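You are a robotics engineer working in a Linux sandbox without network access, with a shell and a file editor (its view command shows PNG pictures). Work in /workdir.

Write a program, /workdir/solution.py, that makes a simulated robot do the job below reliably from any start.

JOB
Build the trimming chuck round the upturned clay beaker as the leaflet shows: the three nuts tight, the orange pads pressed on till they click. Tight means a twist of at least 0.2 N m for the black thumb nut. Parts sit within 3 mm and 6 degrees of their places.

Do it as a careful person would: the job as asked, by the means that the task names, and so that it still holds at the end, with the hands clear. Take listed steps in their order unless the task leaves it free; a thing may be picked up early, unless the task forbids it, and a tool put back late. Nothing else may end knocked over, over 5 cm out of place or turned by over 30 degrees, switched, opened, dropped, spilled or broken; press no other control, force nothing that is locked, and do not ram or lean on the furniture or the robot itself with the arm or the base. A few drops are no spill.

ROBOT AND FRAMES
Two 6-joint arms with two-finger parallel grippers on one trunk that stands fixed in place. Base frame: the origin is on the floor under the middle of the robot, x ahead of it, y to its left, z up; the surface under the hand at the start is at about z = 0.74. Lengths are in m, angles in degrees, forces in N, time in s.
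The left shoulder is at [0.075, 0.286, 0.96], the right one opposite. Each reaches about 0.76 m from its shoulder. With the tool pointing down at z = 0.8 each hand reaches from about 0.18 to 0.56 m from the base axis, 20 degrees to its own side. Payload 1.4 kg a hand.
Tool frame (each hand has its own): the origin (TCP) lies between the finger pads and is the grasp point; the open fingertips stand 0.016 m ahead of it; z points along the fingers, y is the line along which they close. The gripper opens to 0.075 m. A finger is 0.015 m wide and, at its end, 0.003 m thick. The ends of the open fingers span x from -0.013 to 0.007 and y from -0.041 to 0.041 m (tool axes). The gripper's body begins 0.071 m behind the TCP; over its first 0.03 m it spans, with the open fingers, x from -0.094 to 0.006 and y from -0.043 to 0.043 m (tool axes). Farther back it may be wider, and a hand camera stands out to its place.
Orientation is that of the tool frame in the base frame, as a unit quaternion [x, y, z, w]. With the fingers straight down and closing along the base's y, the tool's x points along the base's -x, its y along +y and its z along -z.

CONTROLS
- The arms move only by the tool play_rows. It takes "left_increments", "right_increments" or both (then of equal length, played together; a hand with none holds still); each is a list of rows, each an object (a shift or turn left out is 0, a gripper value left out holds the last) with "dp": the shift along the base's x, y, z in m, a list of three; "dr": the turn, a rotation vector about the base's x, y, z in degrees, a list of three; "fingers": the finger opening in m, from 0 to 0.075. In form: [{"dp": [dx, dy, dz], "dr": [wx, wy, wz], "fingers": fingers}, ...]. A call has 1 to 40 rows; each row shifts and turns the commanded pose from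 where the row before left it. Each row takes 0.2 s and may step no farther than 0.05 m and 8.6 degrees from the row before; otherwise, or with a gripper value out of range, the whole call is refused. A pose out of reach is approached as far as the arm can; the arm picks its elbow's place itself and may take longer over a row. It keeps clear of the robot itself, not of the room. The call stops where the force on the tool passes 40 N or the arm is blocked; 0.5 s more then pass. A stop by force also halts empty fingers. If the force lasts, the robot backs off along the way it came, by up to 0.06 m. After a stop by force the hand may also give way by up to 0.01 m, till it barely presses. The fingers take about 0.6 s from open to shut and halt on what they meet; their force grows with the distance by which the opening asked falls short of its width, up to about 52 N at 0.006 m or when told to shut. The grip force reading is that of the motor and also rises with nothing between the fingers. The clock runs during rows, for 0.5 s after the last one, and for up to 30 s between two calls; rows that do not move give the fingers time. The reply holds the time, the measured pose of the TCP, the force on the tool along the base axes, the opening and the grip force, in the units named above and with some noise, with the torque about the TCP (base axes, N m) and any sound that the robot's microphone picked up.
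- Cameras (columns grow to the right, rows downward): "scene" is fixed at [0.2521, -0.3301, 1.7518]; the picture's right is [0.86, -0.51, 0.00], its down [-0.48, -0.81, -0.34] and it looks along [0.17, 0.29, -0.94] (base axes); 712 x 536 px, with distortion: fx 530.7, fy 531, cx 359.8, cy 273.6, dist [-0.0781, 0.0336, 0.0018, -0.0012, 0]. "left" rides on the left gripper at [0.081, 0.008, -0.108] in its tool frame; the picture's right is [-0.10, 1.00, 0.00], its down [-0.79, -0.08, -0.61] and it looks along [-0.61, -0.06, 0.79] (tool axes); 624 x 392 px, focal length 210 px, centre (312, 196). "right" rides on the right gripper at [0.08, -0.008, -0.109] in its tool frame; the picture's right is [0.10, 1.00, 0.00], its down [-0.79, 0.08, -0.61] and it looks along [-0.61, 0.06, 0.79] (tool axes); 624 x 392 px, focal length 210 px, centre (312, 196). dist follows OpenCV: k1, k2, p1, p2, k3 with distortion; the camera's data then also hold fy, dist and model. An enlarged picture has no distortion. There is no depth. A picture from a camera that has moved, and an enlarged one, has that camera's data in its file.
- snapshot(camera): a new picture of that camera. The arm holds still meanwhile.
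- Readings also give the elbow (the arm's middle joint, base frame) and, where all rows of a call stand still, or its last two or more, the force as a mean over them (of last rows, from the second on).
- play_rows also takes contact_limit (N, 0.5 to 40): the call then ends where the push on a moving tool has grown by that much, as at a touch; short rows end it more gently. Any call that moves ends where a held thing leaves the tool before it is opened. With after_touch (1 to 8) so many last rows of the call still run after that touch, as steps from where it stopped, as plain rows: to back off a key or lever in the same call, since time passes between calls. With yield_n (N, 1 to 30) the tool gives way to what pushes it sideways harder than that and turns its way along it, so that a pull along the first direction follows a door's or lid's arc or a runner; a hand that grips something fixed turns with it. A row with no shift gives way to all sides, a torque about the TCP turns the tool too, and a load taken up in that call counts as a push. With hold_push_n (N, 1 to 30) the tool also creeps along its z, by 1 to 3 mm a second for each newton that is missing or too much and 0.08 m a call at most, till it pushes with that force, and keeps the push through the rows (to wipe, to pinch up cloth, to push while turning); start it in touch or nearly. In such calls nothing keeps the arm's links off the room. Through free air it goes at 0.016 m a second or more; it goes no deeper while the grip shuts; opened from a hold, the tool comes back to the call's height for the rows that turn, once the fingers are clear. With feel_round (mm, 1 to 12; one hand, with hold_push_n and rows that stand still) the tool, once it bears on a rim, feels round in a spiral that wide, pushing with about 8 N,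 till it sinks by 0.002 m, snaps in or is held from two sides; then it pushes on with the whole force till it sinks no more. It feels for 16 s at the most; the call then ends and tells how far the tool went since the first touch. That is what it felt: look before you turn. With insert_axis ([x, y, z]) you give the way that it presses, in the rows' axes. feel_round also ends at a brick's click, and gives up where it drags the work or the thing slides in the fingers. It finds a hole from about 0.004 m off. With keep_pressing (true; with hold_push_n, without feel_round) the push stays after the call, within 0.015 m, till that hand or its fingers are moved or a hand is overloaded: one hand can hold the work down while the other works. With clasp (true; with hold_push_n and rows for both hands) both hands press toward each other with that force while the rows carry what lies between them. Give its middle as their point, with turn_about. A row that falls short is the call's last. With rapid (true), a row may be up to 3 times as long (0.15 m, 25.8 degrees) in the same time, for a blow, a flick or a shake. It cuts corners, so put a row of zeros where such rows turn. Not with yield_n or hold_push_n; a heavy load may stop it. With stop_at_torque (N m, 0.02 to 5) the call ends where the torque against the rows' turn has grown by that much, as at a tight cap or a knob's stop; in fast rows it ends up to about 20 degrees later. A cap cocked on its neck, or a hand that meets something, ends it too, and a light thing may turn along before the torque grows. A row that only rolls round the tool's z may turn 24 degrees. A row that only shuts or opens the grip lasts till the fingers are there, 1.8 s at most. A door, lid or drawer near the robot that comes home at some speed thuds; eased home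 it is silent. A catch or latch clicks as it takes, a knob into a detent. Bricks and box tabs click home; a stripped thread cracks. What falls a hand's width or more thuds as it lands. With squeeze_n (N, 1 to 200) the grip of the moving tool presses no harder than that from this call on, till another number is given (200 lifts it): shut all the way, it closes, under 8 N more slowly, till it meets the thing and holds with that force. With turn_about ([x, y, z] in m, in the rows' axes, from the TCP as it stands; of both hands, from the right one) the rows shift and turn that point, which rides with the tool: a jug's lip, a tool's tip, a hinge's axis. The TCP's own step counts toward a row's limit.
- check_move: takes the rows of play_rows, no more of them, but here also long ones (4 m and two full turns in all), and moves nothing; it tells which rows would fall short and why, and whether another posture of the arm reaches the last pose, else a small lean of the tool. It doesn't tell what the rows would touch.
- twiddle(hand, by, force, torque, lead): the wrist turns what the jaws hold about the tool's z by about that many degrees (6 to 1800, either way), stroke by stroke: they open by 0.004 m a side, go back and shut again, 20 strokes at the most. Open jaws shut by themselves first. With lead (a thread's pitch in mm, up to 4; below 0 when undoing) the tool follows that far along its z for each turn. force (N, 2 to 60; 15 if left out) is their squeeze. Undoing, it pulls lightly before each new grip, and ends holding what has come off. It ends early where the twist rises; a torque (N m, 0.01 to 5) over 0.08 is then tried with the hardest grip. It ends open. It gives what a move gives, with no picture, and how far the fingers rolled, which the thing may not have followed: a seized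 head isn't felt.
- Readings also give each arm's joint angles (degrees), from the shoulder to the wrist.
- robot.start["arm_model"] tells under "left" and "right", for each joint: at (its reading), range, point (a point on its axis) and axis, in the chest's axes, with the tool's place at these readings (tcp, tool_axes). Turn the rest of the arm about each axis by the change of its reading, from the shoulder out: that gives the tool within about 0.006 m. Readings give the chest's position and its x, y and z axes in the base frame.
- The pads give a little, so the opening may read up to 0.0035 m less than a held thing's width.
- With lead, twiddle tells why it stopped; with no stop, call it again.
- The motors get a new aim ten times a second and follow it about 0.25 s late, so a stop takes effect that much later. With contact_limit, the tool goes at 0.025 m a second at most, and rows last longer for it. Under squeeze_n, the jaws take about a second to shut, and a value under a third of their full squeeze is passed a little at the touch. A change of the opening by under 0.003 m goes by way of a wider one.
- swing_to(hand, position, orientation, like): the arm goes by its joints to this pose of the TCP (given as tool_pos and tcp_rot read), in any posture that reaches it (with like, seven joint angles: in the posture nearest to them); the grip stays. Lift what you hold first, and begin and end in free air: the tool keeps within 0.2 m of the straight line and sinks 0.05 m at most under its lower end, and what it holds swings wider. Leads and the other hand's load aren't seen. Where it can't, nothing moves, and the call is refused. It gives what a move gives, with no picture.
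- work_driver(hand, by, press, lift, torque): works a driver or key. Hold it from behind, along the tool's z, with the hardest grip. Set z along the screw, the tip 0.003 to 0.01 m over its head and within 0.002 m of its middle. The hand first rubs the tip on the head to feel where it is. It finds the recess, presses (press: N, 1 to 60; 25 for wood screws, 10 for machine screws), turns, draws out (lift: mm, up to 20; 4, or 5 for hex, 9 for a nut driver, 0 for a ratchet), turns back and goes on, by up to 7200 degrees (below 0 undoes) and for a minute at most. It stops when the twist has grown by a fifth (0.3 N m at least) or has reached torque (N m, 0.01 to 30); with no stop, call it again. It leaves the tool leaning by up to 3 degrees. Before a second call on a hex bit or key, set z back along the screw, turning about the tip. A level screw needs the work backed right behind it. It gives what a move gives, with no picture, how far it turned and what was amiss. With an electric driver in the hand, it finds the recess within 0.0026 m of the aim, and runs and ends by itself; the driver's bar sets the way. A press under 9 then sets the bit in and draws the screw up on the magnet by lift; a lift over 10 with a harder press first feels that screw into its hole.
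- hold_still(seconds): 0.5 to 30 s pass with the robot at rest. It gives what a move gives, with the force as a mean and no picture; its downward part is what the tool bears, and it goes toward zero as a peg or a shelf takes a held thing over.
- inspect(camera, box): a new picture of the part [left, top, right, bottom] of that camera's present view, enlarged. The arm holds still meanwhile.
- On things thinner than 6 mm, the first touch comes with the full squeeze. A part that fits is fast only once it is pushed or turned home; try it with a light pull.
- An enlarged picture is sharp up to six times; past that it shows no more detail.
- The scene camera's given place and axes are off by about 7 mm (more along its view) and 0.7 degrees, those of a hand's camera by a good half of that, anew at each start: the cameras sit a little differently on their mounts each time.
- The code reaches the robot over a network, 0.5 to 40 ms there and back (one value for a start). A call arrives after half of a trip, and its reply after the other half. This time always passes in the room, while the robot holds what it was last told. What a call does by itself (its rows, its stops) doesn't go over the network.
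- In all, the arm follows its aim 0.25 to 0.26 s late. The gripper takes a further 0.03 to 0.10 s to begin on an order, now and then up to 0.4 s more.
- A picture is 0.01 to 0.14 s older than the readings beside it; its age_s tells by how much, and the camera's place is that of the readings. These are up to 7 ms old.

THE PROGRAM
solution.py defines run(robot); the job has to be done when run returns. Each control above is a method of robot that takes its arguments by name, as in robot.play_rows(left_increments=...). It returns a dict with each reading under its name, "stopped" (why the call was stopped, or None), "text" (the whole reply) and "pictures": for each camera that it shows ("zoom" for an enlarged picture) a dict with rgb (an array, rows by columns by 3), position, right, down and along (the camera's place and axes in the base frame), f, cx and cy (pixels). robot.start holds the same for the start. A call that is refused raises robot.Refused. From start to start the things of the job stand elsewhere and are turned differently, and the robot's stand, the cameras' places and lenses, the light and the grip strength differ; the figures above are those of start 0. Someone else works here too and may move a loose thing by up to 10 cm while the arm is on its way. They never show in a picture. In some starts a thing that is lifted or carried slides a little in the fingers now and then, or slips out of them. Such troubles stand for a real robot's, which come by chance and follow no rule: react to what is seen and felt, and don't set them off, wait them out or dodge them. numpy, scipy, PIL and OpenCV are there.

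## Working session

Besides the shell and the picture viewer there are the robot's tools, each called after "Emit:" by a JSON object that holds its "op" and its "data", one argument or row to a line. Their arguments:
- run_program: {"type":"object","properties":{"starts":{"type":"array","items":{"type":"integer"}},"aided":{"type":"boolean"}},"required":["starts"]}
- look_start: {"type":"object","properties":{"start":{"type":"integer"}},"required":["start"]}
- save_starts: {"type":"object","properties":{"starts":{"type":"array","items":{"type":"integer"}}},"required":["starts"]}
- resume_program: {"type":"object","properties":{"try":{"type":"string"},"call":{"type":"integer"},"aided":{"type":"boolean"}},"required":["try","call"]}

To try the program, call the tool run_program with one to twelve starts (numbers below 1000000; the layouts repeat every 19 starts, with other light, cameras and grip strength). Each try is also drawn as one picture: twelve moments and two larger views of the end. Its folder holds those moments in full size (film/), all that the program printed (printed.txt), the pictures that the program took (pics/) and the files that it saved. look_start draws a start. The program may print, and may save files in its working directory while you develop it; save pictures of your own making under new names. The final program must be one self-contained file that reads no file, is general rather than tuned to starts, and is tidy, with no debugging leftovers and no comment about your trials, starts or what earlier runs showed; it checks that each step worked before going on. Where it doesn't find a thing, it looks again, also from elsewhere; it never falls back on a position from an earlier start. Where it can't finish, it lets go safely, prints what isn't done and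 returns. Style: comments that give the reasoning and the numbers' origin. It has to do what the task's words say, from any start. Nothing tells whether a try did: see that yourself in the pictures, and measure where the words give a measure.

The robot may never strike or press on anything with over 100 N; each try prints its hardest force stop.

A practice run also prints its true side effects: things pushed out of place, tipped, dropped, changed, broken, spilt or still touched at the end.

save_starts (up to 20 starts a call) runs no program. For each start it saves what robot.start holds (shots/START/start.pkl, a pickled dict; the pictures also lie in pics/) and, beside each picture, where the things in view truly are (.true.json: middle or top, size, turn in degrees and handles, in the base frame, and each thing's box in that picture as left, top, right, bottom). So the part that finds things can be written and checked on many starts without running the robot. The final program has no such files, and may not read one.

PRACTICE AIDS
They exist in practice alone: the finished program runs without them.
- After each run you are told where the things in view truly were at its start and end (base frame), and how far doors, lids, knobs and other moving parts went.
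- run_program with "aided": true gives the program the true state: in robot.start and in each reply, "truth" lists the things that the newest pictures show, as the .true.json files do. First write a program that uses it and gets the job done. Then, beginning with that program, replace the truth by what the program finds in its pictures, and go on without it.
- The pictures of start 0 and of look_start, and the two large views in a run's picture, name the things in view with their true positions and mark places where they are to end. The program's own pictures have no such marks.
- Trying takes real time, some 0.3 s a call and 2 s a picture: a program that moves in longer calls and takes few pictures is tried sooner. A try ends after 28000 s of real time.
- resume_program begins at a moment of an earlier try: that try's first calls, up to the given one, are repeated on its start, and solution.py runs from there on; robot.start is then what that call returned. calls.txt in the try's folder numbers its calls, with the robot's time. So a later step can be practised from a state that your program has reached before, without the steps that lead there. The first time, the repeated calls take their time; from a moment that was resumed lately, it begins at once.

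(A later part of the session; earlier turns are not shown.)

```bash
cd /workdir; wc -l src/*.py; ls dev tmp | head -120
```

```text
   218 src/10_geom.py
   217 src/20_fit.py
   221 src/30_parts.py
   236 src/40_arm.py
   242 src/50_room.py
   161 src/60_eyes.py
   271 src/65_survey.py
   609 src/70_moves.py
   411 src/80_job.py
  2586 total
dev:
__pycache__
build.py
ctx.sh
d1.py
dims.py
ed.py
h.py
h2.py
head.txt
ins.py
kf.py
kin.py
kin0.py
lib.py
m1.py
m2.py
m3.py
m4.py
m5.py
mont.py
stub_drop.py
stub_full.py
stub_land.py
stub_notight.py
sv.py
t1.py
t10.py
t2.py
t3.py
t4.py
t5.py
t6.py
t7.py
t8.py
t9.py
x.py

tmp:
a.jpg
a.pkl
b.pkl
b.png
b.py
c.pkl
d.pkl
e1.py
e_beaker.pkl
e_cone.pkl
e_pad.pkl
e_pin.pkl
e_rod.pkl
e_slider.pkl
k1.txt
k2.txt
kin_0.txt
kin_1.txt
kin_10.txt
kin_11.txt
kin_12.txt
kin_13.txt
kin_14.txt
kin_15.txt
kin_16.txt
kin_17.txt
kin_18.txt
kin_2.txt
kin_3.txt
kin_4.txt
kin_5.txt
kin_6.txt
kin_7.txt
kin_8.txt
kin_9.txt
leaf.png
m.jpg
m.png
m0.png
m1.png
m2.png
m3.png
m4.png
o1
o1.txt
o2
o2.txt
poses.pkl
q.py
s_030_start21_1032.pkl
s_030_start21_1080.pkl
s_030_start21_1118.pkl
s_030_start21_1156.pkl
s_030_start21_1198.pkl
s_030_start21_122.pkl
s_030_start21_1237.pkl
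s_030_start21_1280.pkl
s_030_start21_1342.pkl
s_030_start21_317.pkl
s_030_start21_493.pkl
s_030_start21_67.pkl
s_030_start21_670.pkl
s_030_start21_717.pkl
s_030_start21_790.pkl
s_030_start21_862.pkl
s_030_start21_908.pkl
s_030_start21_948.pkl
s_030_start21_987.pkl
s_030_start22_1028.pkl
s_030_start22_1065.pkl
s_030_start22_1119.pkl
s_030_start22_1154.pkl
s_030_start22_1180.pkl
s_030_start22_1206.pkl
s_030_start22_1232.pkl
s_030_start22_1258.pkl
s_030_start22_150.pkl
s_030_start22_197.pkl
s_030_start22_249.pkl
s_030_start22_315.pkl
s_030_start22_359.pkl
```

```bash
cd /workdir; cat src/10_geom.py src/30_parts.py
```

```text
import collections
import contextlib
import functools
import itertools
import operator
import re

import cv2
import numpy as np
from scipy import ndimage
from scipy.linalg import block_diag
from scipy.spatial import ConvexHull
from scipy.spatial.transform import Rotation

MM = 0.001
DEG = np.pi / 180
UP = np.array([0.0, 0.0, 1.0])
by_score = operator.itemgetter(0)     # sorting key for tuples that begin with a score


# ---------------------------------------------------------------- poses

def rot(vector):
    """Rotation matrix of a rotation vector."""
    return cv2.Rodrigues(np.asarray(vector, float))[0]


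def rotvec(matrix):
    return Rotation.from_matrix(matrix).as_rotvec()


def frame(position=(0, 0, 0), axes=None):
    pose = np.eye(4)
    pose[:3, 3] = position
    if axes is not None:
        pose[:3, :3] = axes
    return pose


def upright(x, y, z, yaw=0.0):
    return frame((x, y, z), rot(UP * yaw))


def inverse(pose):
    axes = pose[:3, :3].T
    return frame(-axes @ pose[:3, 3], axes)


def carry(pose, points):
    return np.asarray(points) @ pose[:3, :3].T + pose[:3, 3]


def nudged(pose, step):
    """The pose shifted by step[:3] and turned about its own origin by step[3:]."""
    return frame(pose[:3, 3] + step[:3], rot(step[3:]) @ pose[:3, :3])


def shifted(pose, shift):
    return frame(pose[:3, 3] + shift, pose[:3, :3])


def raised(pose, height):
    return shifted(pose, UP * height)


def gap(pose, base):
    """The step that nudges base into pose."""
    return np.r_[pose[:3, 3] - base[:3, 3], rotvec(pose[:3, :3] @ base[:3, :3].T)]


def heading(pose):
    return np.arctan2(pose[1, 0], pose[0, 0])


def tilt(pose):
    return np.arccos(np.clip(pose[2, 2], -1, 1))


def wrap(angle):
    return (angle + np.pi) % (2 * np.pi) - np.pi


def norm(vector):
    return np.linalg.norm(vector, axis=-1)


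def unit(vector):
    return vector / np.maximum(norm(vector), 1e-12)[..., None]


def apart(a, b):
    """Level distance between two poses."""
    return norm(a[:2, 3] - b[:2, 3])


# ---------------------------------------------------------------- shapes

class Convex:
    """A convex solid, kept as the planes that bound it."""

    def __init__(self, points):
        self.points = np.asarray(points, float)
        self.planes = np.unique(ConvexHull(self.points).equations.round(7), axis=0)
        self.middle = (self.points.min(0) + self.points.max(0)) / 2
        self.reach = norm(self.points - self.middle).max()

    def distance(self, points):
        """Distance of points from the solid (a little short beside its edges)."""
        return (points @ self.planes[:, :3].T + self.planes[:, 3]).max(-1)

    def hides(self, points, eye, grow):
        """Whether the solid, grown by that much, lies between each point and the eye."""
        start = points @ self.planes[:, :3].T + self.planes[:, 3] - grow
        rate = (eye - points) @ self.planes[:, :3].T
        rate = np.where(np.abs(rate) < 1e-12, 1e-12, rate)
        cross = -start / rate
        enter = np.where(rate < 0, cross, 0).max(1)
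        leave = np.where(rate > 0, cross, 1).min(1)
        return enter < leave


def corners(xs, ys, zs):
    return np.array(list(itertools.product(xs, ys, zs)), float)


def ring(radius, height, count):
    angle = np.arange(count) * 2 * np.pi / count
    return np.c_[radius * np.cos(angle), radius * np.sin(angle), np.full(count, height)]


class Shape:
    """A part as its visible edges and the convex solids that it is made of.

    The builders take millimetres and an optional place within the part.
    """

    def __init__(self):
        self.circles, self.flanks, self.lines, self.solids = [], [], [], []

    def turned(self, profile, rims, at=np.eye(4)):
        """A body of revolution from (radius, height) pairs; rims index its sharp ones."""
        profile = np.array(profile, float) * MM
        self.circles += [(at, *profile[i]) for i in rims]
        for low, high in zip(profile, profile[1:]):
            if high[1] > low[1]:
                self.solids.append(Convex(carry(at, np.r_[ring(*low, 24), ring(*high, 24)])))
            if high[1] - low[1] > 2.4 * MM:
                self.flanks.append((at, *low, *high))
        return self

    def hole(self, radius, height, at=np.eye(4)):
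        self.circles.append((at, radius * MM, height * MM))
        return self

    def block(self, xs, ys, zs, at=np.eye(4)):
        points = corners(xs, ys, zs) * MM
        self.solids.append(Convex(carry(at, points)))
        for a, b in itertools.combinations(points, 2):
            if np.count_nonzero(a - b) == 1:
                self.lines.append(carry(at, [a, b]))
        return self

    def points(self):
        return np.concatenate([solid.points for solid in self.solids])

    def bounds(self):
        return self.points.min(0), self.points.max(0)

    @property
    def height(self):
        return self.bounds[1][2]

    @property
    def middle(self):
        return sum(self.bounds) / 2

    @property
    def reach(self):
        return (self.bounds[1] - self.bounds[0]).max() * 0.6

    def edges(self, eye, step):
        """Points a step apart on every edge and outline seen from eye, and their tangents."""
        points, tangents = [], []
        for at, radius, height in self.circles:
            circle = ring(radius, height, int(np.clip(2 * np.pi * radius / step, 16, 700)))
            points.append(carry(at, circle))
            tangents.append(np.cross(UP, circle) / radius @ at[:3, :3].T)
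        lines = list(self.lines)
        for at, r0, z0, r1, z1 in self.flanks:
            # The outline of a cone is where its normal is square to the line of sight.
            x, y, z = carry(inverse(at), eye)
            cosine = (r0 + (z - z0) * (r1 - r0) / (z1 - z0)) / max(np.hypot(x, y), 1e-9)
            if abs(cosine) < 0.98:
                for angle in np.arctan2(y, x) + np.array([-1, 1]) * np.arccos(cosine):
                    c, s = np.cos(angle), np.sin(angle)
                    lines.append(carry(at, [[r0 * c, r0 * s, z0], [r1 * c, r1 * s, z1]]))
        for a, b in lines:
            count = int(np.clip(norm(b - a) / step, 1, 200))
            points.append(a + np.outer((np.arange(count) + 0.5) / count, b - a))
            tangents.append(np.tile(unit(b - a), (count, 1)))
        return np.concatenate(points), np.concatenate(tangents)


def hidden(points, eye, blockers):
    """Which points are covered; blockers are (solids, pose, margin)."""
    covered = np.zeros(len(points), bool)
    for solids, pose, grow in blockers:
        back = inverse(pose)
        local, source = carry(back, points), carry(back, eye)
        rays = unit(local - source)
        for solid in solids:
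            near = norm(np.cross(rays, solid.middle - source)) < solid.reach + 2 * abs(grow)
            near &= ~covered
            if near.any():
                covered[near] = solid.hides(local[near], source, grow)
    return covered


# ---------------------------------------------------------------- the parts and the hand
# Sizes are the kit's own, in millimetres, taken from enlarged pictures of each part.
# A part's origin is the middle of its underside; the slider's lies under its socket,
# with x running to its stud hole. The plate's origin is the middle of its face.

TABLE = 0.74
PLATE_FACE = TABLE + 36 * MM
PLATE_RADIUS = 112 * MM
STUD_CIRCLE = 92.6 * MM
STUD_HEIGHT = 24 * MM
RAIL_HEIGHT = 4 * MM
SLIDER_SPAN = 42.4 * MM     # from the socket to the stud hole
SLIDER_BAR = 11.8 * MM
SOCKET_MOUTH = 22 * MM
SOCKET_FLOOR = 4 * MM
PIN_HOLE = 14 * MM          # depth of the plate's centre hole
RACK_HOLES = [frame((x * MM, 0, 5 * MM)) for x in (-66, -22, 22, 66)]
RACK_DEPTH = 20 * MM
ROD_COLLAR = 59 * MM        # top of the collar, on which the pad comes to rest
SLOTS = [upright(0, 0, 0, k * 120 * DEG) for k in range(3)]


def plate_shape():
    shape = Shape().turned([(112, -15.5), (112, 0)], [0, 1]).hole(6.6, 0)
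    for slot in SLOTS:
        for side in (-1, 1):
            shape.block((62.7, 106.9), (12.5 * side, 16.5 * side), (0, 4), slot)
        shape.turned([(2.9, 0), (2.9, 23), (1.9, 24)], [2], slot @ frame((STUD_CIRCLE, 0, 0)))
    return shape


def rack_shape():
    shape = Shape().block((-82, 82), (-20, 20), (0, 25))
    for hole in RACK_HOLES:
        shape.hole(4.4, 20, hole)
    return shape


SHAPES = {
    "plate": plate_shape(),
    "slider": Shape().turned([(10.6, 0), (10.6, 20.7), (9.1, 22.2)], [0, 1, 2]).hole(5.2, 22.2)
                     .block((9.2, 56.2), (-11.9, 11.9), (0, 11.6))
                     .hole(3.6, 11.6, frame((SLIDER_SPAN, 0, 0))),
    "nut": Shape().turned([(7, 0), (7, 3), (13.3, 3), (13.6, 4), (13.6, 13), (13, 14)], [2, 5]).hole(3.4, 14),
    "pin": Shape().turned([(5, 0), (6, 1), (6, 45), (5, 46)], [1, 2, 3]),
    "cone": Shape().turned([(29.6, 0), (29.6, 10), (21.1, 24)], [0, 2]).hole(6.3, 24),
    "beaker": Shape().turned([(35.7, 0), (26.6, 103), (26.1, 105)], [0, 2]),
    "rod": Shape().turned([(3, 0), (4, 1), (4, 55), (7.5, 55), (7.5, 59), (4, 59), (4, 71), (3, 72)],
                          [1, 3, 4, 6, 7]),
    "pad": Shape().turned([(17, 0), (19, 2), (19, 16), (17, 18)], [0, 1, 2, 3]),
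    "spinner": Shape().turned([(21, 0), (21, 5), (10, 7.5), (10, 18), (8.5, 19.4)], [0, 1, 2, 4]),
    "rack": rack_shape(),
}

# How each part is held: width between the fingers, height of the fingertips over its
# underside (mm), and squeeze (N). The tips stay above whatever the part is set into or
# between; the damp clay gets a light grip.
GRIPS = {
    "slider": (21.2, 13.5, 200), "nut": (27.0, 3.5, 200), "pin": (12.0, 29.0, 200),
    "cone": (59.2, 3.0, 200), "beaker": (58.0, 72.0, 40), "rod": (8.0, 60.5, 200),
    "pad": (38.0, 4.0, 200), "spinner": (20.0, 9.0, 200),
}
# Close by the beaker the fingers need more room, so there these parts may also be held less
# deeply: so many millimetres higher, and so many nearer to the fingertips.
PLAIN = (0, 0)
SHALLOW_GRIPS = {"rod": [(3, 0)], "pad": [(6.5, 0), (6.5, 4), (6.5, 7)]}
# A part that drops may come to rest rolled over by one of these angles (degrees). The first is
# how it lies on the open table, the rod on its collar; the rod may also lean on something.
TOPPLED = {"slider": (90, -90), "nut": (90,), "pin": (90,), "beaker": (95,), "pad": (90,),
           "rod": (86.3, 40, 62, 115)}
# To get it out of a corner, a slender part that lies may be held nearer to its foot.
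LOW_GRIPS = {"pin": [(-12, 0), (-24, 0)], "rod": [(-30, 0), (-42, 0), (-56, 0)]}
# Let go of at this slant (degrees), half of what would tip it over, a stout part drops on its foot.
SLANTS = {"slider": 28, "nut": 28, "pad": 30, "beaker": 15}
WIDE_OPEN = 0.075
RELEASE = 4 * MM    # how far each finger stands off a part that has been let go
PAD_MIDDLE = np.array([-1.5, 0, 7]) * MM    # tool frame: the middle of the fingers' narrow ends
FINGER_ENDS = np.array([[6.5, 0, 16], [-5, 0, 16]]) * MM
# A finger's sections from its tip back: tool z, far edge's x, thickness.
FINGER = [(16, -5, 2.6), (-13, -27, 7.7), (-46, -58, 21), (-59, -94, 25), (-73, -94, 25)]


def finger_outline():
    """The edges of the open fingers that the hand's own camera sees against the room."""
    shape = Shape()
    inner = [(-5, 0, 14), (-8.7, 0, 10), (-16.1, 0, 2), (-21.6, 0, -6), (-26.3, 0, -14)]
    outer = [(6, 2.5, 14), (6, 3.4, 10), (6, 7.7, -14), (6, 21, -46)]
    for side in (-1, 1):
        for edge in ([(4, 0, 14)] + inner, outer):
            points = (np.array(edge) * MM + [0, WIDE_OPEN / 2, 0]) * [1, side, 1]
            shape.lines += list(zip(points, points[1:]))
    return shape


@functools.lru_cache(None)
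def hand_solids(opening_mm, side):
    """Fingers, gripper body, wrist, camera and camera stalk, in the tool frame."""
    pieces = [[(x, sign * (opening_mm / 2 + y), z) for z, far, thick in ends
               for x in (6.5, far) for y in (0, thick)]
              for sign in (-1, 1) for ends in zip(FINGER, FINGER[1:])]
    across = 9 if side == "left" else -9
    cube = corners((-13, 13), (-13, 13), (-13, 13)) @ rot([0, -37.7 * DEG, 0]).T
    pieces += [corners((-94, 6), (-46, 46), (-97, -71)),
               np.r_[ring(31, -95, 8), ring(36, -135, 8), ring(36, -205, 8)] + [-44, 0, 0],
               cube + [91.5, across, -124],
               corners((-15, 85), (0, across), (-133, -121))]
    return [Convex(np.array(piece) * MM) for piece in pieces]


def skin(solids, step):
    """Points about a step apart on the solids' surfaces."""
    found = []
    for solid in solids:
        for corner in solid.points[ConvexHull(solid.points).simplices]:
            n = int(norm(corner - np.roll(corner, 1, 0)).max() / step * 1.5) + 1
            i, j = np.tril_indices(n + 1)
            found.append(np.c_[n - i, j, i - j] / n @ corner)
    points = np.concatenate(found)
    cells = (points / step).round() @ [1, 1e3, 1e6]
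    thinned = points[np.unique(cells, return_index=True)[1]]
    return np.concatenate([thinned] + [s.points for s in solids if len(s.points) <= 16])


@functools.lru_cache(None)
def hand_skin(opening_mm, side):
    solids = hand_solids(opening_mm, side)
    return np.r_[skin([solids[0], solids[4]], 4 * MM), skin(solids, 11 * MM)]


@functools.lru_cache(None)
def part_skin(kind, step):
    return skin(SHAPES[kind].solids, step)


class Thing:
    """A part, where it is believed to be, and how sure that is."""

    def __init__(self, kind, pose, spread=None):
        self.kind, self.pose, self.spread = kind, pose, spread
        self.shape = SHAPES[kind]
        self.fitted = False     # built into the chuck
        self.watched = False    # the scene camera has seen it where it is believed to be

    @property
    def place(self):
        return self.pose[:3, 3]

    @property
    def middle(self):
        return carry(self.pose, self.shape.middle)

    @property
    def fallen(self):
        return tilt(self.pose) > 20 * DEG

    def overlap(self, tool):
        """How far the fingertips at that tool pose are below its top."""
        return carry(self.pose, self.shape.points)[:, 2].max() - carry(tool, FINGER_ENDS)[:, 2].min()


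def resting(kind, axes):
    """The pose of a part that is turned that way and rests on a level, its middle over the origin."""
    shape = SHAPES[kind]
    return frame([*-(axes @ shape.middle)[:2], -(shape.points @ axes[2]).min()], axes)


def tool_axes(azimuth, pitch, roll=0.0):
    """Fingers pointing down, leant by pitch toward azimuth, then rolled about themselves."""
    return rot(UP * azimuth) @ rot([0, -pitch, 0]) @ np.diag([-1.0, 1, -1]) @ rot(UP * roll)


def open_for(kind, spare=7 * MM):
    """The opening that leaves that much on each side of a part."""
    return min(GRIPS[kind][0] * MM + 2 * spare, WIDE_OPEN)


def azimuth_of(tool):
    return np.arctan2(-tool[..., 0, 1], tool[..., 1, 1])


def grip_pose(kind, pose, azimuth, pitch, depth=PLAIN):
    """The tool pose that holds an upright part, plainly with its axis through the middle of the pads."""
    axes = tool_axes(azimuth, pitch)
    position = pose[:3, 3] - axes @ PAD_MIDDLE - depth[1] * MM * rot(UP * azimuth)[:, 0]
    position[2] = pose[2, 3] + (GRIPS[kind][1] + depth[0]) * MM - (FINGER_ENDS @ axes[2]).min()
    return frame(position, axes)


def fallen_grip(kind, pose, azimuth, pitch, depth):
    """The same for a part that lies or leans, with the fingers in line with it.

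    They come as near to its foot as they would if it stood, and 7 mm past its axis where the
    table allows.
    """
    axis = pose[:3, 2]
    ahead = np.arctan2(axis[1], axis[0])
    axes = tool_axes(ahead + np.pi * (np.cos(azimuth - ahead) < 0), pitch)
    across = unit(UP - axis[2] * axis)
    ends = np.r_[FINGER_ENDS, np.array([[6.5, 0, 4], [-14, 0, 4]]) * MM] @ axes.T
    position = (pose[:3, 3] + axis * ((GRIPS[kind][1] + depth[0]) * MM - (ends @ axis).min())
                - across * (7 * MM + (ends @ across).min()))
    floor = carry(pose, SHAPES[kind].points)[:, 2].min()
    position[2] = max(position[2], floor + 1.7 * MM - ends[:, 2].min())
    return frame(position, axes)


def rake_pose(thing, angle, slope):
    """Where a slider lies on its side to draw a part toward angle with the top face of its bar.

    The bar slopes down to just over the table, or over the part's flange.
    """
    width, tips, _ = GRIPS[thing.kind]
    way = rot(UP * angle)[:, 0]
    along = rot(way * slope) @ np.cross(way, UP)
    axes = np.c_[along, np.cross(way, along), way]
    low = tips if tips < 15 else 3      # a tall part is pushed at its foot
    height = low + 12 * abs(np.cos(slope)) + 2 * np.sin(slope)
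    end = UP * height - way * width / 2 + along * [1, 1, 0] * 14 * abs(np.cos(slope)) ** 0.5
    return frame(thing.place + end * MM - axes @ [54 * MM, 0, SLIDER_BAR], axes)
```

```bash
cd /workdir; cat src/40_arm.py src/50_room.py
```

```text
# ---------------------------------------------------------------- the arms

class Trouble(Exception):
    """A step did not work out; the text says how."""


class Linkage:
    """Closed-form kinematics of one arm, from the lengths in the robot's own arm model."""

    def __init__(self, model, chest):
        used = [0, 1, 3, 4, 5, 6]   # the model's third joint does not exist on this arm
        points = np.array(model["point"])[used] + chest
        axes = unit(np.array(model["axis"])[used])
        self.limits = np.array(model["range"])[used] * DEG
        self.base = points[0] * [1, 1, 0]
        out = unit((points[3] - self.base) * [1, 1, 0])
        tool = frame(np.array(model["tcp"]) + chest, np.array(model["tool_axes"]).T)
        wrist = points[4] + axes[4] * ((points[5] - points[4]) @ axes[4])
        self.wrist = carry(inverse(tool), wrist)
        self.shoulder = np.array([(points[1] - self.base) @ out, points[1][2]])
        self.links = norm(np.diff([*points[1:4], wrist], axis=0))
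        # The readings of the model's own pose fix the zero and the sense of every joint.
        across = np.cross(UP, out)
        self.sense = np.sign([axes[0] @ UP, *(axes[1:4] @ across), axes[4] @ out,
                              axes[5] @ tool[:3, 2]])
        self.zero = 0.0
        self.zero = np.array(model["at"])[used] * DEG - self.solve(tool)[0]

    def solve(self, poses):
        """Joint angles for tool poses, with the joints' points and axes and the spare reach."""
        z, y = poses[..., :3, 2], poses[..., :3, 1]
        wrist = poses[..., :3, :3] @ self.wrist + poses[..., :3, 3]
        out = unit((wrist - self.base) * [1, 1, 0])
        across = np.cross(UP, out)

        def dot(a, b):
            return (a * b).sum(-1)

        def in_plane(angle):
            return np.sin(angle)[..., None] * out + np.cos(angle)[..., None] * UP

        last = unit(z - dot(z, across)[..., None] * across)
        shoulder = self.base + self.shoulder[0] * out + self.shoulder[1] * UP
        fourth = wrist - self.links[2] * last
        line = fourth - shoulder
        upper, fore, span = self.links[0], self.links[1], norm(line)
        bend = np.arccos(np.clip((span ** 2 - upper ** 2 - fore ** 2) / (2 * upper * fore), -1, 1))
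        lift = (np.arctan2(dot(line, out), line[..., 2])
                - np.arctan2(fore * np.sin(bend), upper + fore * np.cos(bend)))
        dip = np.pi - np.arctan2(dot(last, out), -last[..., 2])
        swivel = np.cross(last, across)
        side = np.cross(swivel, z)
        angles = np.stack([np.arctan2(out[..., 1], out[..., 0]), lift, bend, dip - lift - bend,
                           np.arcsin(dot(z, across)),
                           np.arctan2(dot(np.cross(side, y), z), dot(side, y))], -1)
        points = [self.base + 0 * out, shoulder, shoulder + upper * in_plane(lift), fourth, wrist, wrist]
        axes = [UP + 0 * out, across, across, across, swivel, z]
        return (angles * self.sense + self.zero, np.stack(points, -2), np.stack(axes, -2),
                upper + fore - span)

    def limb(self, poses):
        """The arm's middle line, from the shoulder to the motor that stands out from the wrist."""
        _, points, axes, _ = self.solve(poses)
        return np.concatenate([points[..., 1:5, :], points[..., 4:5, :] + 0.075 * axes[..., 4:5, :]], -2)

    def room(self, poses):
        """How far inside the workspace poses lie (m); a degree of a joint counts as 2 mm."""
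        angles, _, _, spare = self.solve(poses)
        inside = np.minimum(angles - self.limits[:, 0], self.limits[:, 1] - angles)
        inside[..., 2] = self.limits[2, 1] - angles[..., 2]    # a straight elbow is in spare
        return np.minimum(spare, inside.min(-1) / DEG * 2 * MM)


class Arm:
    """One arm: its commands, and a Kalman filter on where its tool truly is.

    The tool's true pose differs from the reading by a shift and turn of the whole arm, an
    offset in each joint, sag in the three pitch joints, and a rest that changes with posture.
    """

    REST = doubt(1.2, 0.35)

    def __init__(self, robot, side):
        self.robot, self.side = robot, side
        start = robot.start
        self.linkage = Linkage(start["arm_model"][side], np.array(start["chest position"]))
        self.error = np.zeros(21)
        # Sized by the stated errors: a centimetre for the whole, degrees in the wrist.
        self.covariance = block_diag(
            doubt((12, 12, 4), (0.3, 0.3, 0.7)),
            np.diag((np.array([0.7, 0.7, 1, 2, 2, 2, 1.5, 2, 6]) * DEG) ** 2), self.REST)
        self.angles = None
        self.take(start)
        self.command = self.reading
        self.given_mount = inverse(self.reading) @ Picture(start["pictures"][side]).given
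        self.mount = self.given_mount
        self.held = self.grip = self.grip_spread = None
        self.heard_click = self.calibrated = False

    def take(self, reply):
        side = self.side
        self.opening = reply[side + "_gripper_width"]
        self.force = np.array(reply[side + "_ft_force"])
        self.torque = np.array(reply[side + "_ft_torque"])
        self.note(frame(reply[side + "_tool_pos"],
                        Rotation.from_quat(reply[side + "_tcp_rot"]).as_matrix()))

    def note(self, reading):
        """Take in a new reading; the more the joints moved, the less the old rest says."""
        angles = self.linkage.solve(reading)[0]
        if self.angles is not None:
            kept = np.r_[np.ones(15), np.full(6, np.exp(-norm(angles - self.angles) / (25 * DEG)))]
            self.error *= kept
            self.covariance *= np.outer(kept, kept)
            self.covariance[15:, 15:] += self.REST * (1 - kept[-1] ** 2)
        self.reading, self.angles = reading, angles

    def effect(self, reading):
        """How each entry of the error nudges the tool at that reading (or those readings)."""
        angles, points, axes, _ = self.linkage.solve(reading)
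        tip = reading[..., None, :3, 3]
        joints = np.concatenate([np.cross(axes, tip - points), axes], -1)
        whole = np.eye(6) + np.zeros_like(joints)
        whole[..., 3:, :3] = np.cross(np.eye(3), tip - points[..., 1:2, :])
        weight = (points[..., 4:5, :] + tip) / 2
        levers = (np.cross(UP, weight - points[..., 1:4, :]) * axes[..., 1:2, :]).sum(-1)
        kept = np.exp(-norm(angles - self.angles) / (25 * DEG))[..., None, None]
        rows = [whole, joints, joints[..., 1:4, :] * levers[..., None], kept * np.eye(6)]
        return np.concatenate(rows, -2).swapaxes(-1, -2)

    @property
    def pose(self):
        return nudged(self.reading, self.effect(self.reading) @ self.error)

    @property
    def spread(self):
        effect = self.effect(self.reading)
        return effect @ self.covariance @ effect.T

    def learn(self, tool):
        """Fold a fit of the tool's pose, begun from pose and spread, into the filter."""
        gain = self.covariance @ self.effect(self.reading).T @ np.linalg.inv(tool.doubt)
        self.error += gain @ gap(tool.local, tool.guess)
        self.covariance -= gain @ (tool.doubt - tool.spread) @ gain.T
        self.covariance[15:, 15:] += doubt(0.1, 0.03)   # readings are steady to 0.1 mm

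    def as_read(self, pose):
        """The reading at which the tool will truly be at that pose."""
        reading = pose
        for _ in range(2):
            reading = nudged(pose, -self.effect(reading) @ self.error)
        return reading

    def roughly_as_read(self, poses):
        """The same for many poses at once, good enough to judge their reach."""
        poses = np.array(poses)
        step = self.effect(poses) @ self.error
        turn = Rotation.from_rotvec(-step[..., 3:].reshape(-1, 3)).as_matrix()
        poses[..., :3, 3] -= step[..., :3]
        poses[..., :3, :3] = turn.reshape(*poses.shape[:-2], 3, 3) @ poses[..., :3, :3]
        return poses

    def room(self, poses):
        return self.linkage.room(self.roughly_as_read(poses))

    def solids(self, opening=None):
        return hand_solids(round((self.opening if opening is None else opening) / MM), self.side)

    def skin(self, opening=None):
        opening = self.opening if opening is None else opening
        return hand_skin(2 * round(opening / MM / 2), self.side)

    def bearing(self, place):
        """Direction and distance of a place from the arm's base."""
        way = np.asarray(place)[..., :2] - self.linkage.base[:2]
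        return np.arctan2(way[..., 1], way[..., 0]), norm(way)

    def play(self, commands, fingers=None, **options):
        """Send command poses (as read), one a row; whether the arm went through them all."""
        rows, last = [], self.command
        for command in commands:
            step = gap(command, last)
            parts = int(max(norm(step[:3]) / 0.049, norm(step[3:]) / (8.5 * DEG))) + 1
            row = {"dp": (step[:3] / parts).tolist(), "dr": (step[3:] / DEG / parts).tolist()}
            if fingers is not None:
                row["fingers"] = float(np.clip(fingers, 0, WIDE_OPEN))
            rows += [row] * parts
            last = command
        for first in range(0, len(rows), 40):
            reply = self.robot.play_rows(**{self.side + "_increments": rows[first:first + 40]},
                                         **options)
            self.take(reply)
            self.heard_click |= bool(re.search("heard.*(snap|click)", reply["text"]))
            for l in reply["text"].split("\n"):  # DEV
                if l and not l.startswith(("left_", "right_", "chest", "time_s", "truth")) and "joints allow" not in l and "snap" not in l and "torque" not in l: print("!! note", l[:200])  # DEV
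            if reply["stopped"] or "out of reach" in reply["text"]:
                # The controller has dropped the rest and goes on from where the tool got to.
                self.command = self.reading
                return False
        self.command = last
        return True

    def reach_for(self, poses, fingers=None, **options):
        """Go through true poses; a last row of rest lets the arm catch up."""
        commands = [self.as_read(pose) for pose in poses]
        return self.play(commands + commands[-1:], fingers, **options)

    def follow(self, poses, fingers=None):
        """The same through free air, where the reading also tells what is truly commanded.

        Part of the lag is friction, which turns with the motion, so only a share is believed;
        least in height, where the lag has to tell a touch.
        """
        if not self.reach_for(poses, fingers):
            raise Trouble(f"the {self.side} arm was stopped on its way")
        self.command = nudged(self.command, self.lag * [0.4, 0.4, 0.15, 0.4, 0.4, 0.4])

    def glide(self, pose, step=6 * MM, fingers=None):
        """A short straight move."""
        self.follow(between(self.pose, pose, step), fingers)

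    @property
    def lag(self):
        return gap(self.reading, self.command)

    def set_fingers(self, opening, **options):
        self.play([self.command] * 2, opening, **options)


def between(start, end, step, turn=6 * DEG):
    """Poses along the straight way, the end included."""
    way = gap(end, start)
    count = int(max(norm(way[:3]) / step, norm(way[3:]) / turn)) + 1
    return [nudged(start, way * (i + 1) / count) for i in range(count)]


# ---------------------------------------------------------------- keeping clear of things

class Relief:
    """Heights of all that stands on the table, swollen sideways by a series of margins."""

    CELL = 2 * MM
    CORNER = np.array([-0.3, -0.9])     # the map covers what the two arms can reach
    CELLS = (650, 950)
    LAYERS = 14

    def __init__(self, ground, things):
        height = ground.copy()
        for thing in things:
            points = carry(thing.pose, part_skin(thing.kind, 1.5 * MM))
            np.maximum.at(height.ravel(), self.cells(points), points[:, 2])
        layers = [height]
        for i in range(1, self.LAYERS):     # crosses and squares in turn add up to an octagon
            shape = cv2.MORPH_CROSS if i % 2 else cv2.MORPH_RECT
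            layers.append(cv2.dilate(layers[-1], cv2.getStructuringElement(shape, (3, 3))))
        self.layers = np.stack(layers).reshape(self.LAYERS, -1)

    @classmethod
    def cells(cls, points):
        index = ((points[..., :2] - cls.CORNER) / cls.CELL + 0.5).astype(int)
        return np.ravel_multi_index(np.moveaxis(index, -1, 0), cls.CELLS, mode="clip")

    @classmethod
    def places(cls):
        return np.moveaxis(np.indices(cls.CELLS), 0, -1) * cls.CELL + cls.CORNER

    @classmethod
    def bare(cls, arms):
        """The table, and the beam that carries the arms with the berth the controller gives it."""
        x, y = np.moveaxis(cls.places() - np.mean([arm.error[:2] for arm in arms], 0), -1, 0)
        return np.where((x < 0.16) & (np.abs(y) < 0.447), 0.9, TABLE).astype(np.float32)

    def clearance(self, points):
        """Sideways room (m) of each set of points; below zero where they touch something."""
        cells, heights = self.cells(points), points[..., 2]
        sets, close = np.nonzero(self.layers[-1, cells] > heights)
        free = (self.layers[:, cells[sets, close]] <= heights[sets, close]).sum(0)
        layers = np.full(len(points), self.LAYERS)
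        np.minimum.at(layers, sets, free)
        return (layers - 1) * self.CELL


def outline(arm, poses, opening=None, load=None):
    """Points on the hand, wrist, forearm and a held load, for each tool pose.

    They are lowered by what a tilt of two degrees can do, so that the margin under the
    gripper's body is wider than that under the fingertips.
    """
    poses = np.asarray(poses)
    local = arm.skin(opening)
    if load is not None:
        local = np.r_[local, load]
    points = local @ poses[:, :3, :3].transpose(0, 2, 1) + poses[:, None, :3, 3]
    points[..., 2] -= 0.5 * MM + 0.035 * norm(local)
    across = arm.linkage.solve(poses)[2][:, 1, None] * 0.04     # half the width of the links
    spine = spread_along(arm.linkage.limb(poses)[:, 1:], 9) - 0.045 * UP
    return np.concatenate([points, spine, spine + across, spine - across], 1)


def spread_along(corners, count):
    """Points along each line that joins the corners, count to a piece."""
    shares = np.linspace(0, 1, count)[:, None]
    points = corners[:, :-1, None] * (1 - shares) + corners[:, 1:, None] * shares
    return points.reshape(len(corners), -1, 3)


def beads(arm, poses):
    """Centres of balls, some 5 cm in radius, that together hold the arm at each pose."""
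    poses = np.asarray(poses)
    hand = np.r_[corners((-70, -10), (-25, 25), [-75]), [(-10, 0, -15), (-44, 0, -120), (70, 0, -120)]] * MM
    return np.concatenate([spread_along(arm.linkage.limb(poses), 6),
                           hand @ poses[:, :3, :3].transpose(0, 2, 1) + poses[:, None, :3, 3]], 1)


def berth(arm, poses, other, other_poses=()):
    """Room (m) between the arm at each pose and the other, where that is and is about to be."""
    theirs = beads(other, [other.pose, *other_poses]).reshape(-1, 3)
    between_them = beads(arm, poses)[:, :, None] - theirs
    return norm(between_them).min((1, 2)) - 0.10


def pulled_in(arm, poses, spare=8 * MM):
    """The poses drawn toward the arm's base as far as needed to leave it some spare reach."""
    poses = np.array(poses)
    for _ in range(4):
        short = np.maximum(spare - arm.linkage.solve(arm.roughly_as_read(poses))[3], 0)
        poses[:, :2, 3] -= unit(poses[:, :2, 3] - arm.linkage.base[:2]) * short[:, None]
    return poses


def sweep(arm, start, end, step):
    """Poses from start to end, swinging round the arm's base as the joints would."""
    def polar(pose):
        bearing, radius = arm.bearing(pose[:3, 3])
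        azimuth = azimuth_of(pose)
        lean = rot(-UP * azimuth) @ pose[:3, :3]
        return np.array([bearing, radius, pose[2, 3], bearing + wrap(azimuth - bearing)]), lean

    (first, lean), (last, final_lean) = polar(start), polar(end)
    change, turn = last - first, rotvec(final_lean @ lean.T)
    length = norm(change[:3] * [max(first[1], last[1]), 1, 1])
    count = int(max(length / step, np.hypot(change[3], norm(turn)) / (7.5 * DEG))) + 1
    poses = []
    for share in np.arange(1, count + 1) / count:
        bearing, radius, height, azimuth = first + share * change
        position = arm.linkage.base + [radius * np.cos(bearing), radius * np.sin(bearing), height]
        poses.append(frame(position, rot(UP * azimuth) @ rot(turn * share) @ lean))
    return poses


def climb(arm, pose, clearance):
    """Poses that lead upward from a pose, swerving or leaning only where reach or room run out."""
    def ease(poses):
        return np.minimum(arm.room(poses), 8 * MM), np.minimum(clearance(poses), 12 * MM)

    moves = np.array(list(itertools.product((-1, 0, 1), (-1, 0, 1), (0, 1), (-1, 0, 1))))
    worth = (3 * moves[:, 2] - 0.5 * norm(moves[:, [0, 1, 3]])) * MM - ~moves.any(1)
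    (room,), (clear,) = ease([pose])
    for _ in range(40):
        options = [raised(pose, 15 * MM)]
        rooms, clears = ease(options)
        best = 0
        if rooms[0] < room or clears[0] < clear:
            options = [nudged(pose, np.r_[move[:3] * [7, 7, 12] * MM, pose[:3, 1] * move[3] * 3 * DEG])
                       for move in moves]
            rooms, clears = ease(options)
            allowed = (rooms >= min(room, 2 * MM)) & (clears >= min(clear, 4 * MM))
            best = np.where(allowed, worth + rooms + clears, -2).argmax()
        pose, room, clear = options[best], rooms[best], clears[best]
        yield pose


def route(arm, start, goal, relief, opening=None):
    """The lowest way up, across and down that keeps well clear of things, or None."""
    load = None if arm.held is None else carry(arm.grip, part_skin(arm.held.kind, 5 * MM))
    pace = 0.04 if load is None else 0.03

    def clearance(poses, under=0.0):
        return relief.clearance(outline(arm, poses, opening, load) - under * UP)

    legs = [start], [goal]
    climbs = [climb(arm, leg[0], clearance) for leg in legs]
    for height in np.arange(min(start[2, 3], goal[2, 3]), 1.1, 15 * MM):
        for leg, onward in zip(legs, climbs):
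            while leg[-1][2, 3] < height - 5 * MM and (pose := next(onward, None)) is not None:
                leg.append(pose)
        tops = [leg[-1] for leg in legs]
        across = pulled_in(arm, sweep(arm, *tops, pace / 3))
        # The arm trails its command and cuts corners, hence 15 mm under it and beside it.
        if clearance([tops[0], *across], 15 * MM).min() >= 15 * MM and arm.room(across).min() >= 2 * MM:
            return [*legs[0][1:], *pulled_in(arm, sweep(arm, *tops, pace)), *legs[1][::-1]]
    return None


PITCHES = np.arange(-39, 67, 3) * DEG
TURN_STEP = 5 * DEG
AZIMUTHS = np.arange(72) * TURN_STEP


@functools.lru_cache(None)
def grip_table(kind, depth):
    """Tool poses on a part at the origin, for each pitch and azimuth."""
    return np.array([[grip_pose(kind, np.eye(4), azimuth, pitch, depth) for azimuth in AZIMUTHS]
                     for pitch in PITCHES])


def fallen_grips(kind, pose):
    """Each (pitch, azimuth, depth) at which only the pads meet a lying part; the tool in its frame."""
    ahead = np.arctan2(pose[1, 2], pose[0, 2])
    hand, grips = hand_solids(round(GRIPS[kind][0] + 1.5), "left"), {}
    for pitch, azimuth, depth in itertools.product(PITCHES[::2], (ahead, ahead + np.pi),
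                                                   [PLAIN, *LOW_GRIPS.get(kind, ())]):
        part = inverse(fallen_grip(kind, pose, azimuth, pitch, depth)) @ pose
        if all(solid.distance(carry(part, part_skin(kind, 1.5 * MM))).min() > 0 for solid in hand):
            grips[pitch, azimuth, depth] = inverse(part)
    return list(grips), np.reshape(list(grips.values()), (-1, 4, 4))


def awkwardness(arm, poses, relief, openings, rise=25 * MM, slack=0.0, view=True):
    """How awkward each tool pose is, to be reached from that far above (inf: impossible).

    A lean, a turned wrist, a stretched arm, a narrow gap and a blocked view each cost precision.
    """
    turn = wrap(azimuth_of(poses) - arm.bearing(poses[..., :3, 3])[0])
    pitch = np.arctan2(-poses[..., 2, 0], -poses[..., 2, 2])
    costs = np.abs(pitch - 12 * DEG) / (30 * DEG) + (turn / (70 * DEG)) ** 2
    possible = arm.linkage.room(poses) > -25 * MM
    near = poses[possible]
    if len(near):
        above = near.copy()
        above[:, 2, 3] += rise
        room = np.minimum(arm.room(near), arm.room(above))
        extra = np.where(room < 2 * MM + slack, np.inf, 3 * np.exp(-np.abs(room) / (10 * MM)))
        reached = np.isfinite(extra)
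        if reached.any():
            clear = np.min([relief.clearance(outline(arm, near[reached], o)) for o in openings], 0)
            extra[reached] += np.where(clear < MM + slack, np.inf, 6 * np.exp(-clear / (5 * MM)))
            sight = np.linspace(arm.mount[:3, 3], PAD_MIDDLE, 20)[:-3]
            sight = sight @ near[:, :3, :3].transpose(0, 2, 1) + near[:, None, :3, 3]
            extra += view * (relief.clearance(sight) < 8 * MM)
        costs[possible] += extra
    costs[~possible] = np.inf
    return costs


def grip_costs(arm, kind, place, relief, spare=7 * MM, lean=None, depth=PLAIN, **options):
    """The awkwardness of holding a part that stands (or leans) at place, for each pitch and azimuth."""
    openings = open_for(kind, spare), open_for(kind, 0)
    return awkwardness(arm, frame(place, lean) @ grip_table(kind, depth), relief, openings, **options)


class Carry:
    """The best way to take a part from one place to another, for each turn it may be given.

    The pitch must be the same at both ends for the part to stay upright. Costs are
    tables by arm, pitch and azimuth; a round part may be turned by any amount.
    """

    def __init__(self, kind, here, there):
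        turns = np.arange(len(AZIMUTHS))
        self.total = np.stack([here + np.roll(there, -turn, -1) for turn in turns])
        costs = self.total.min((1, 2, 3))
        self.turns = turns if kind == "slider" else np.full_like(turns, costs.argmin())
        self.costs = costs[self.turns]

    def choice(self, turn, arms):
        """The arm, the pitch, and the azimuths at the two ends."""
        turn = self.turns[turn]
        arm, pitch, azimuth = np.unravel_index(self.total[turn].argmin(), self.total.shape[1:])
        return arms[arm], PITCHES[pitch], AZIMUTHS[azimuth], AZIMUTHS[azimuth] + AZIMUTHS[turn]


def chained(first, second):
    """Costs of two carries in a row by total turn, and the first one's share of that turn."""
    table = np.stack([cost + np.roll(second, turn) for turn, cost in enumerate(first)])
    return table.min(0), table.argmin(0)
```

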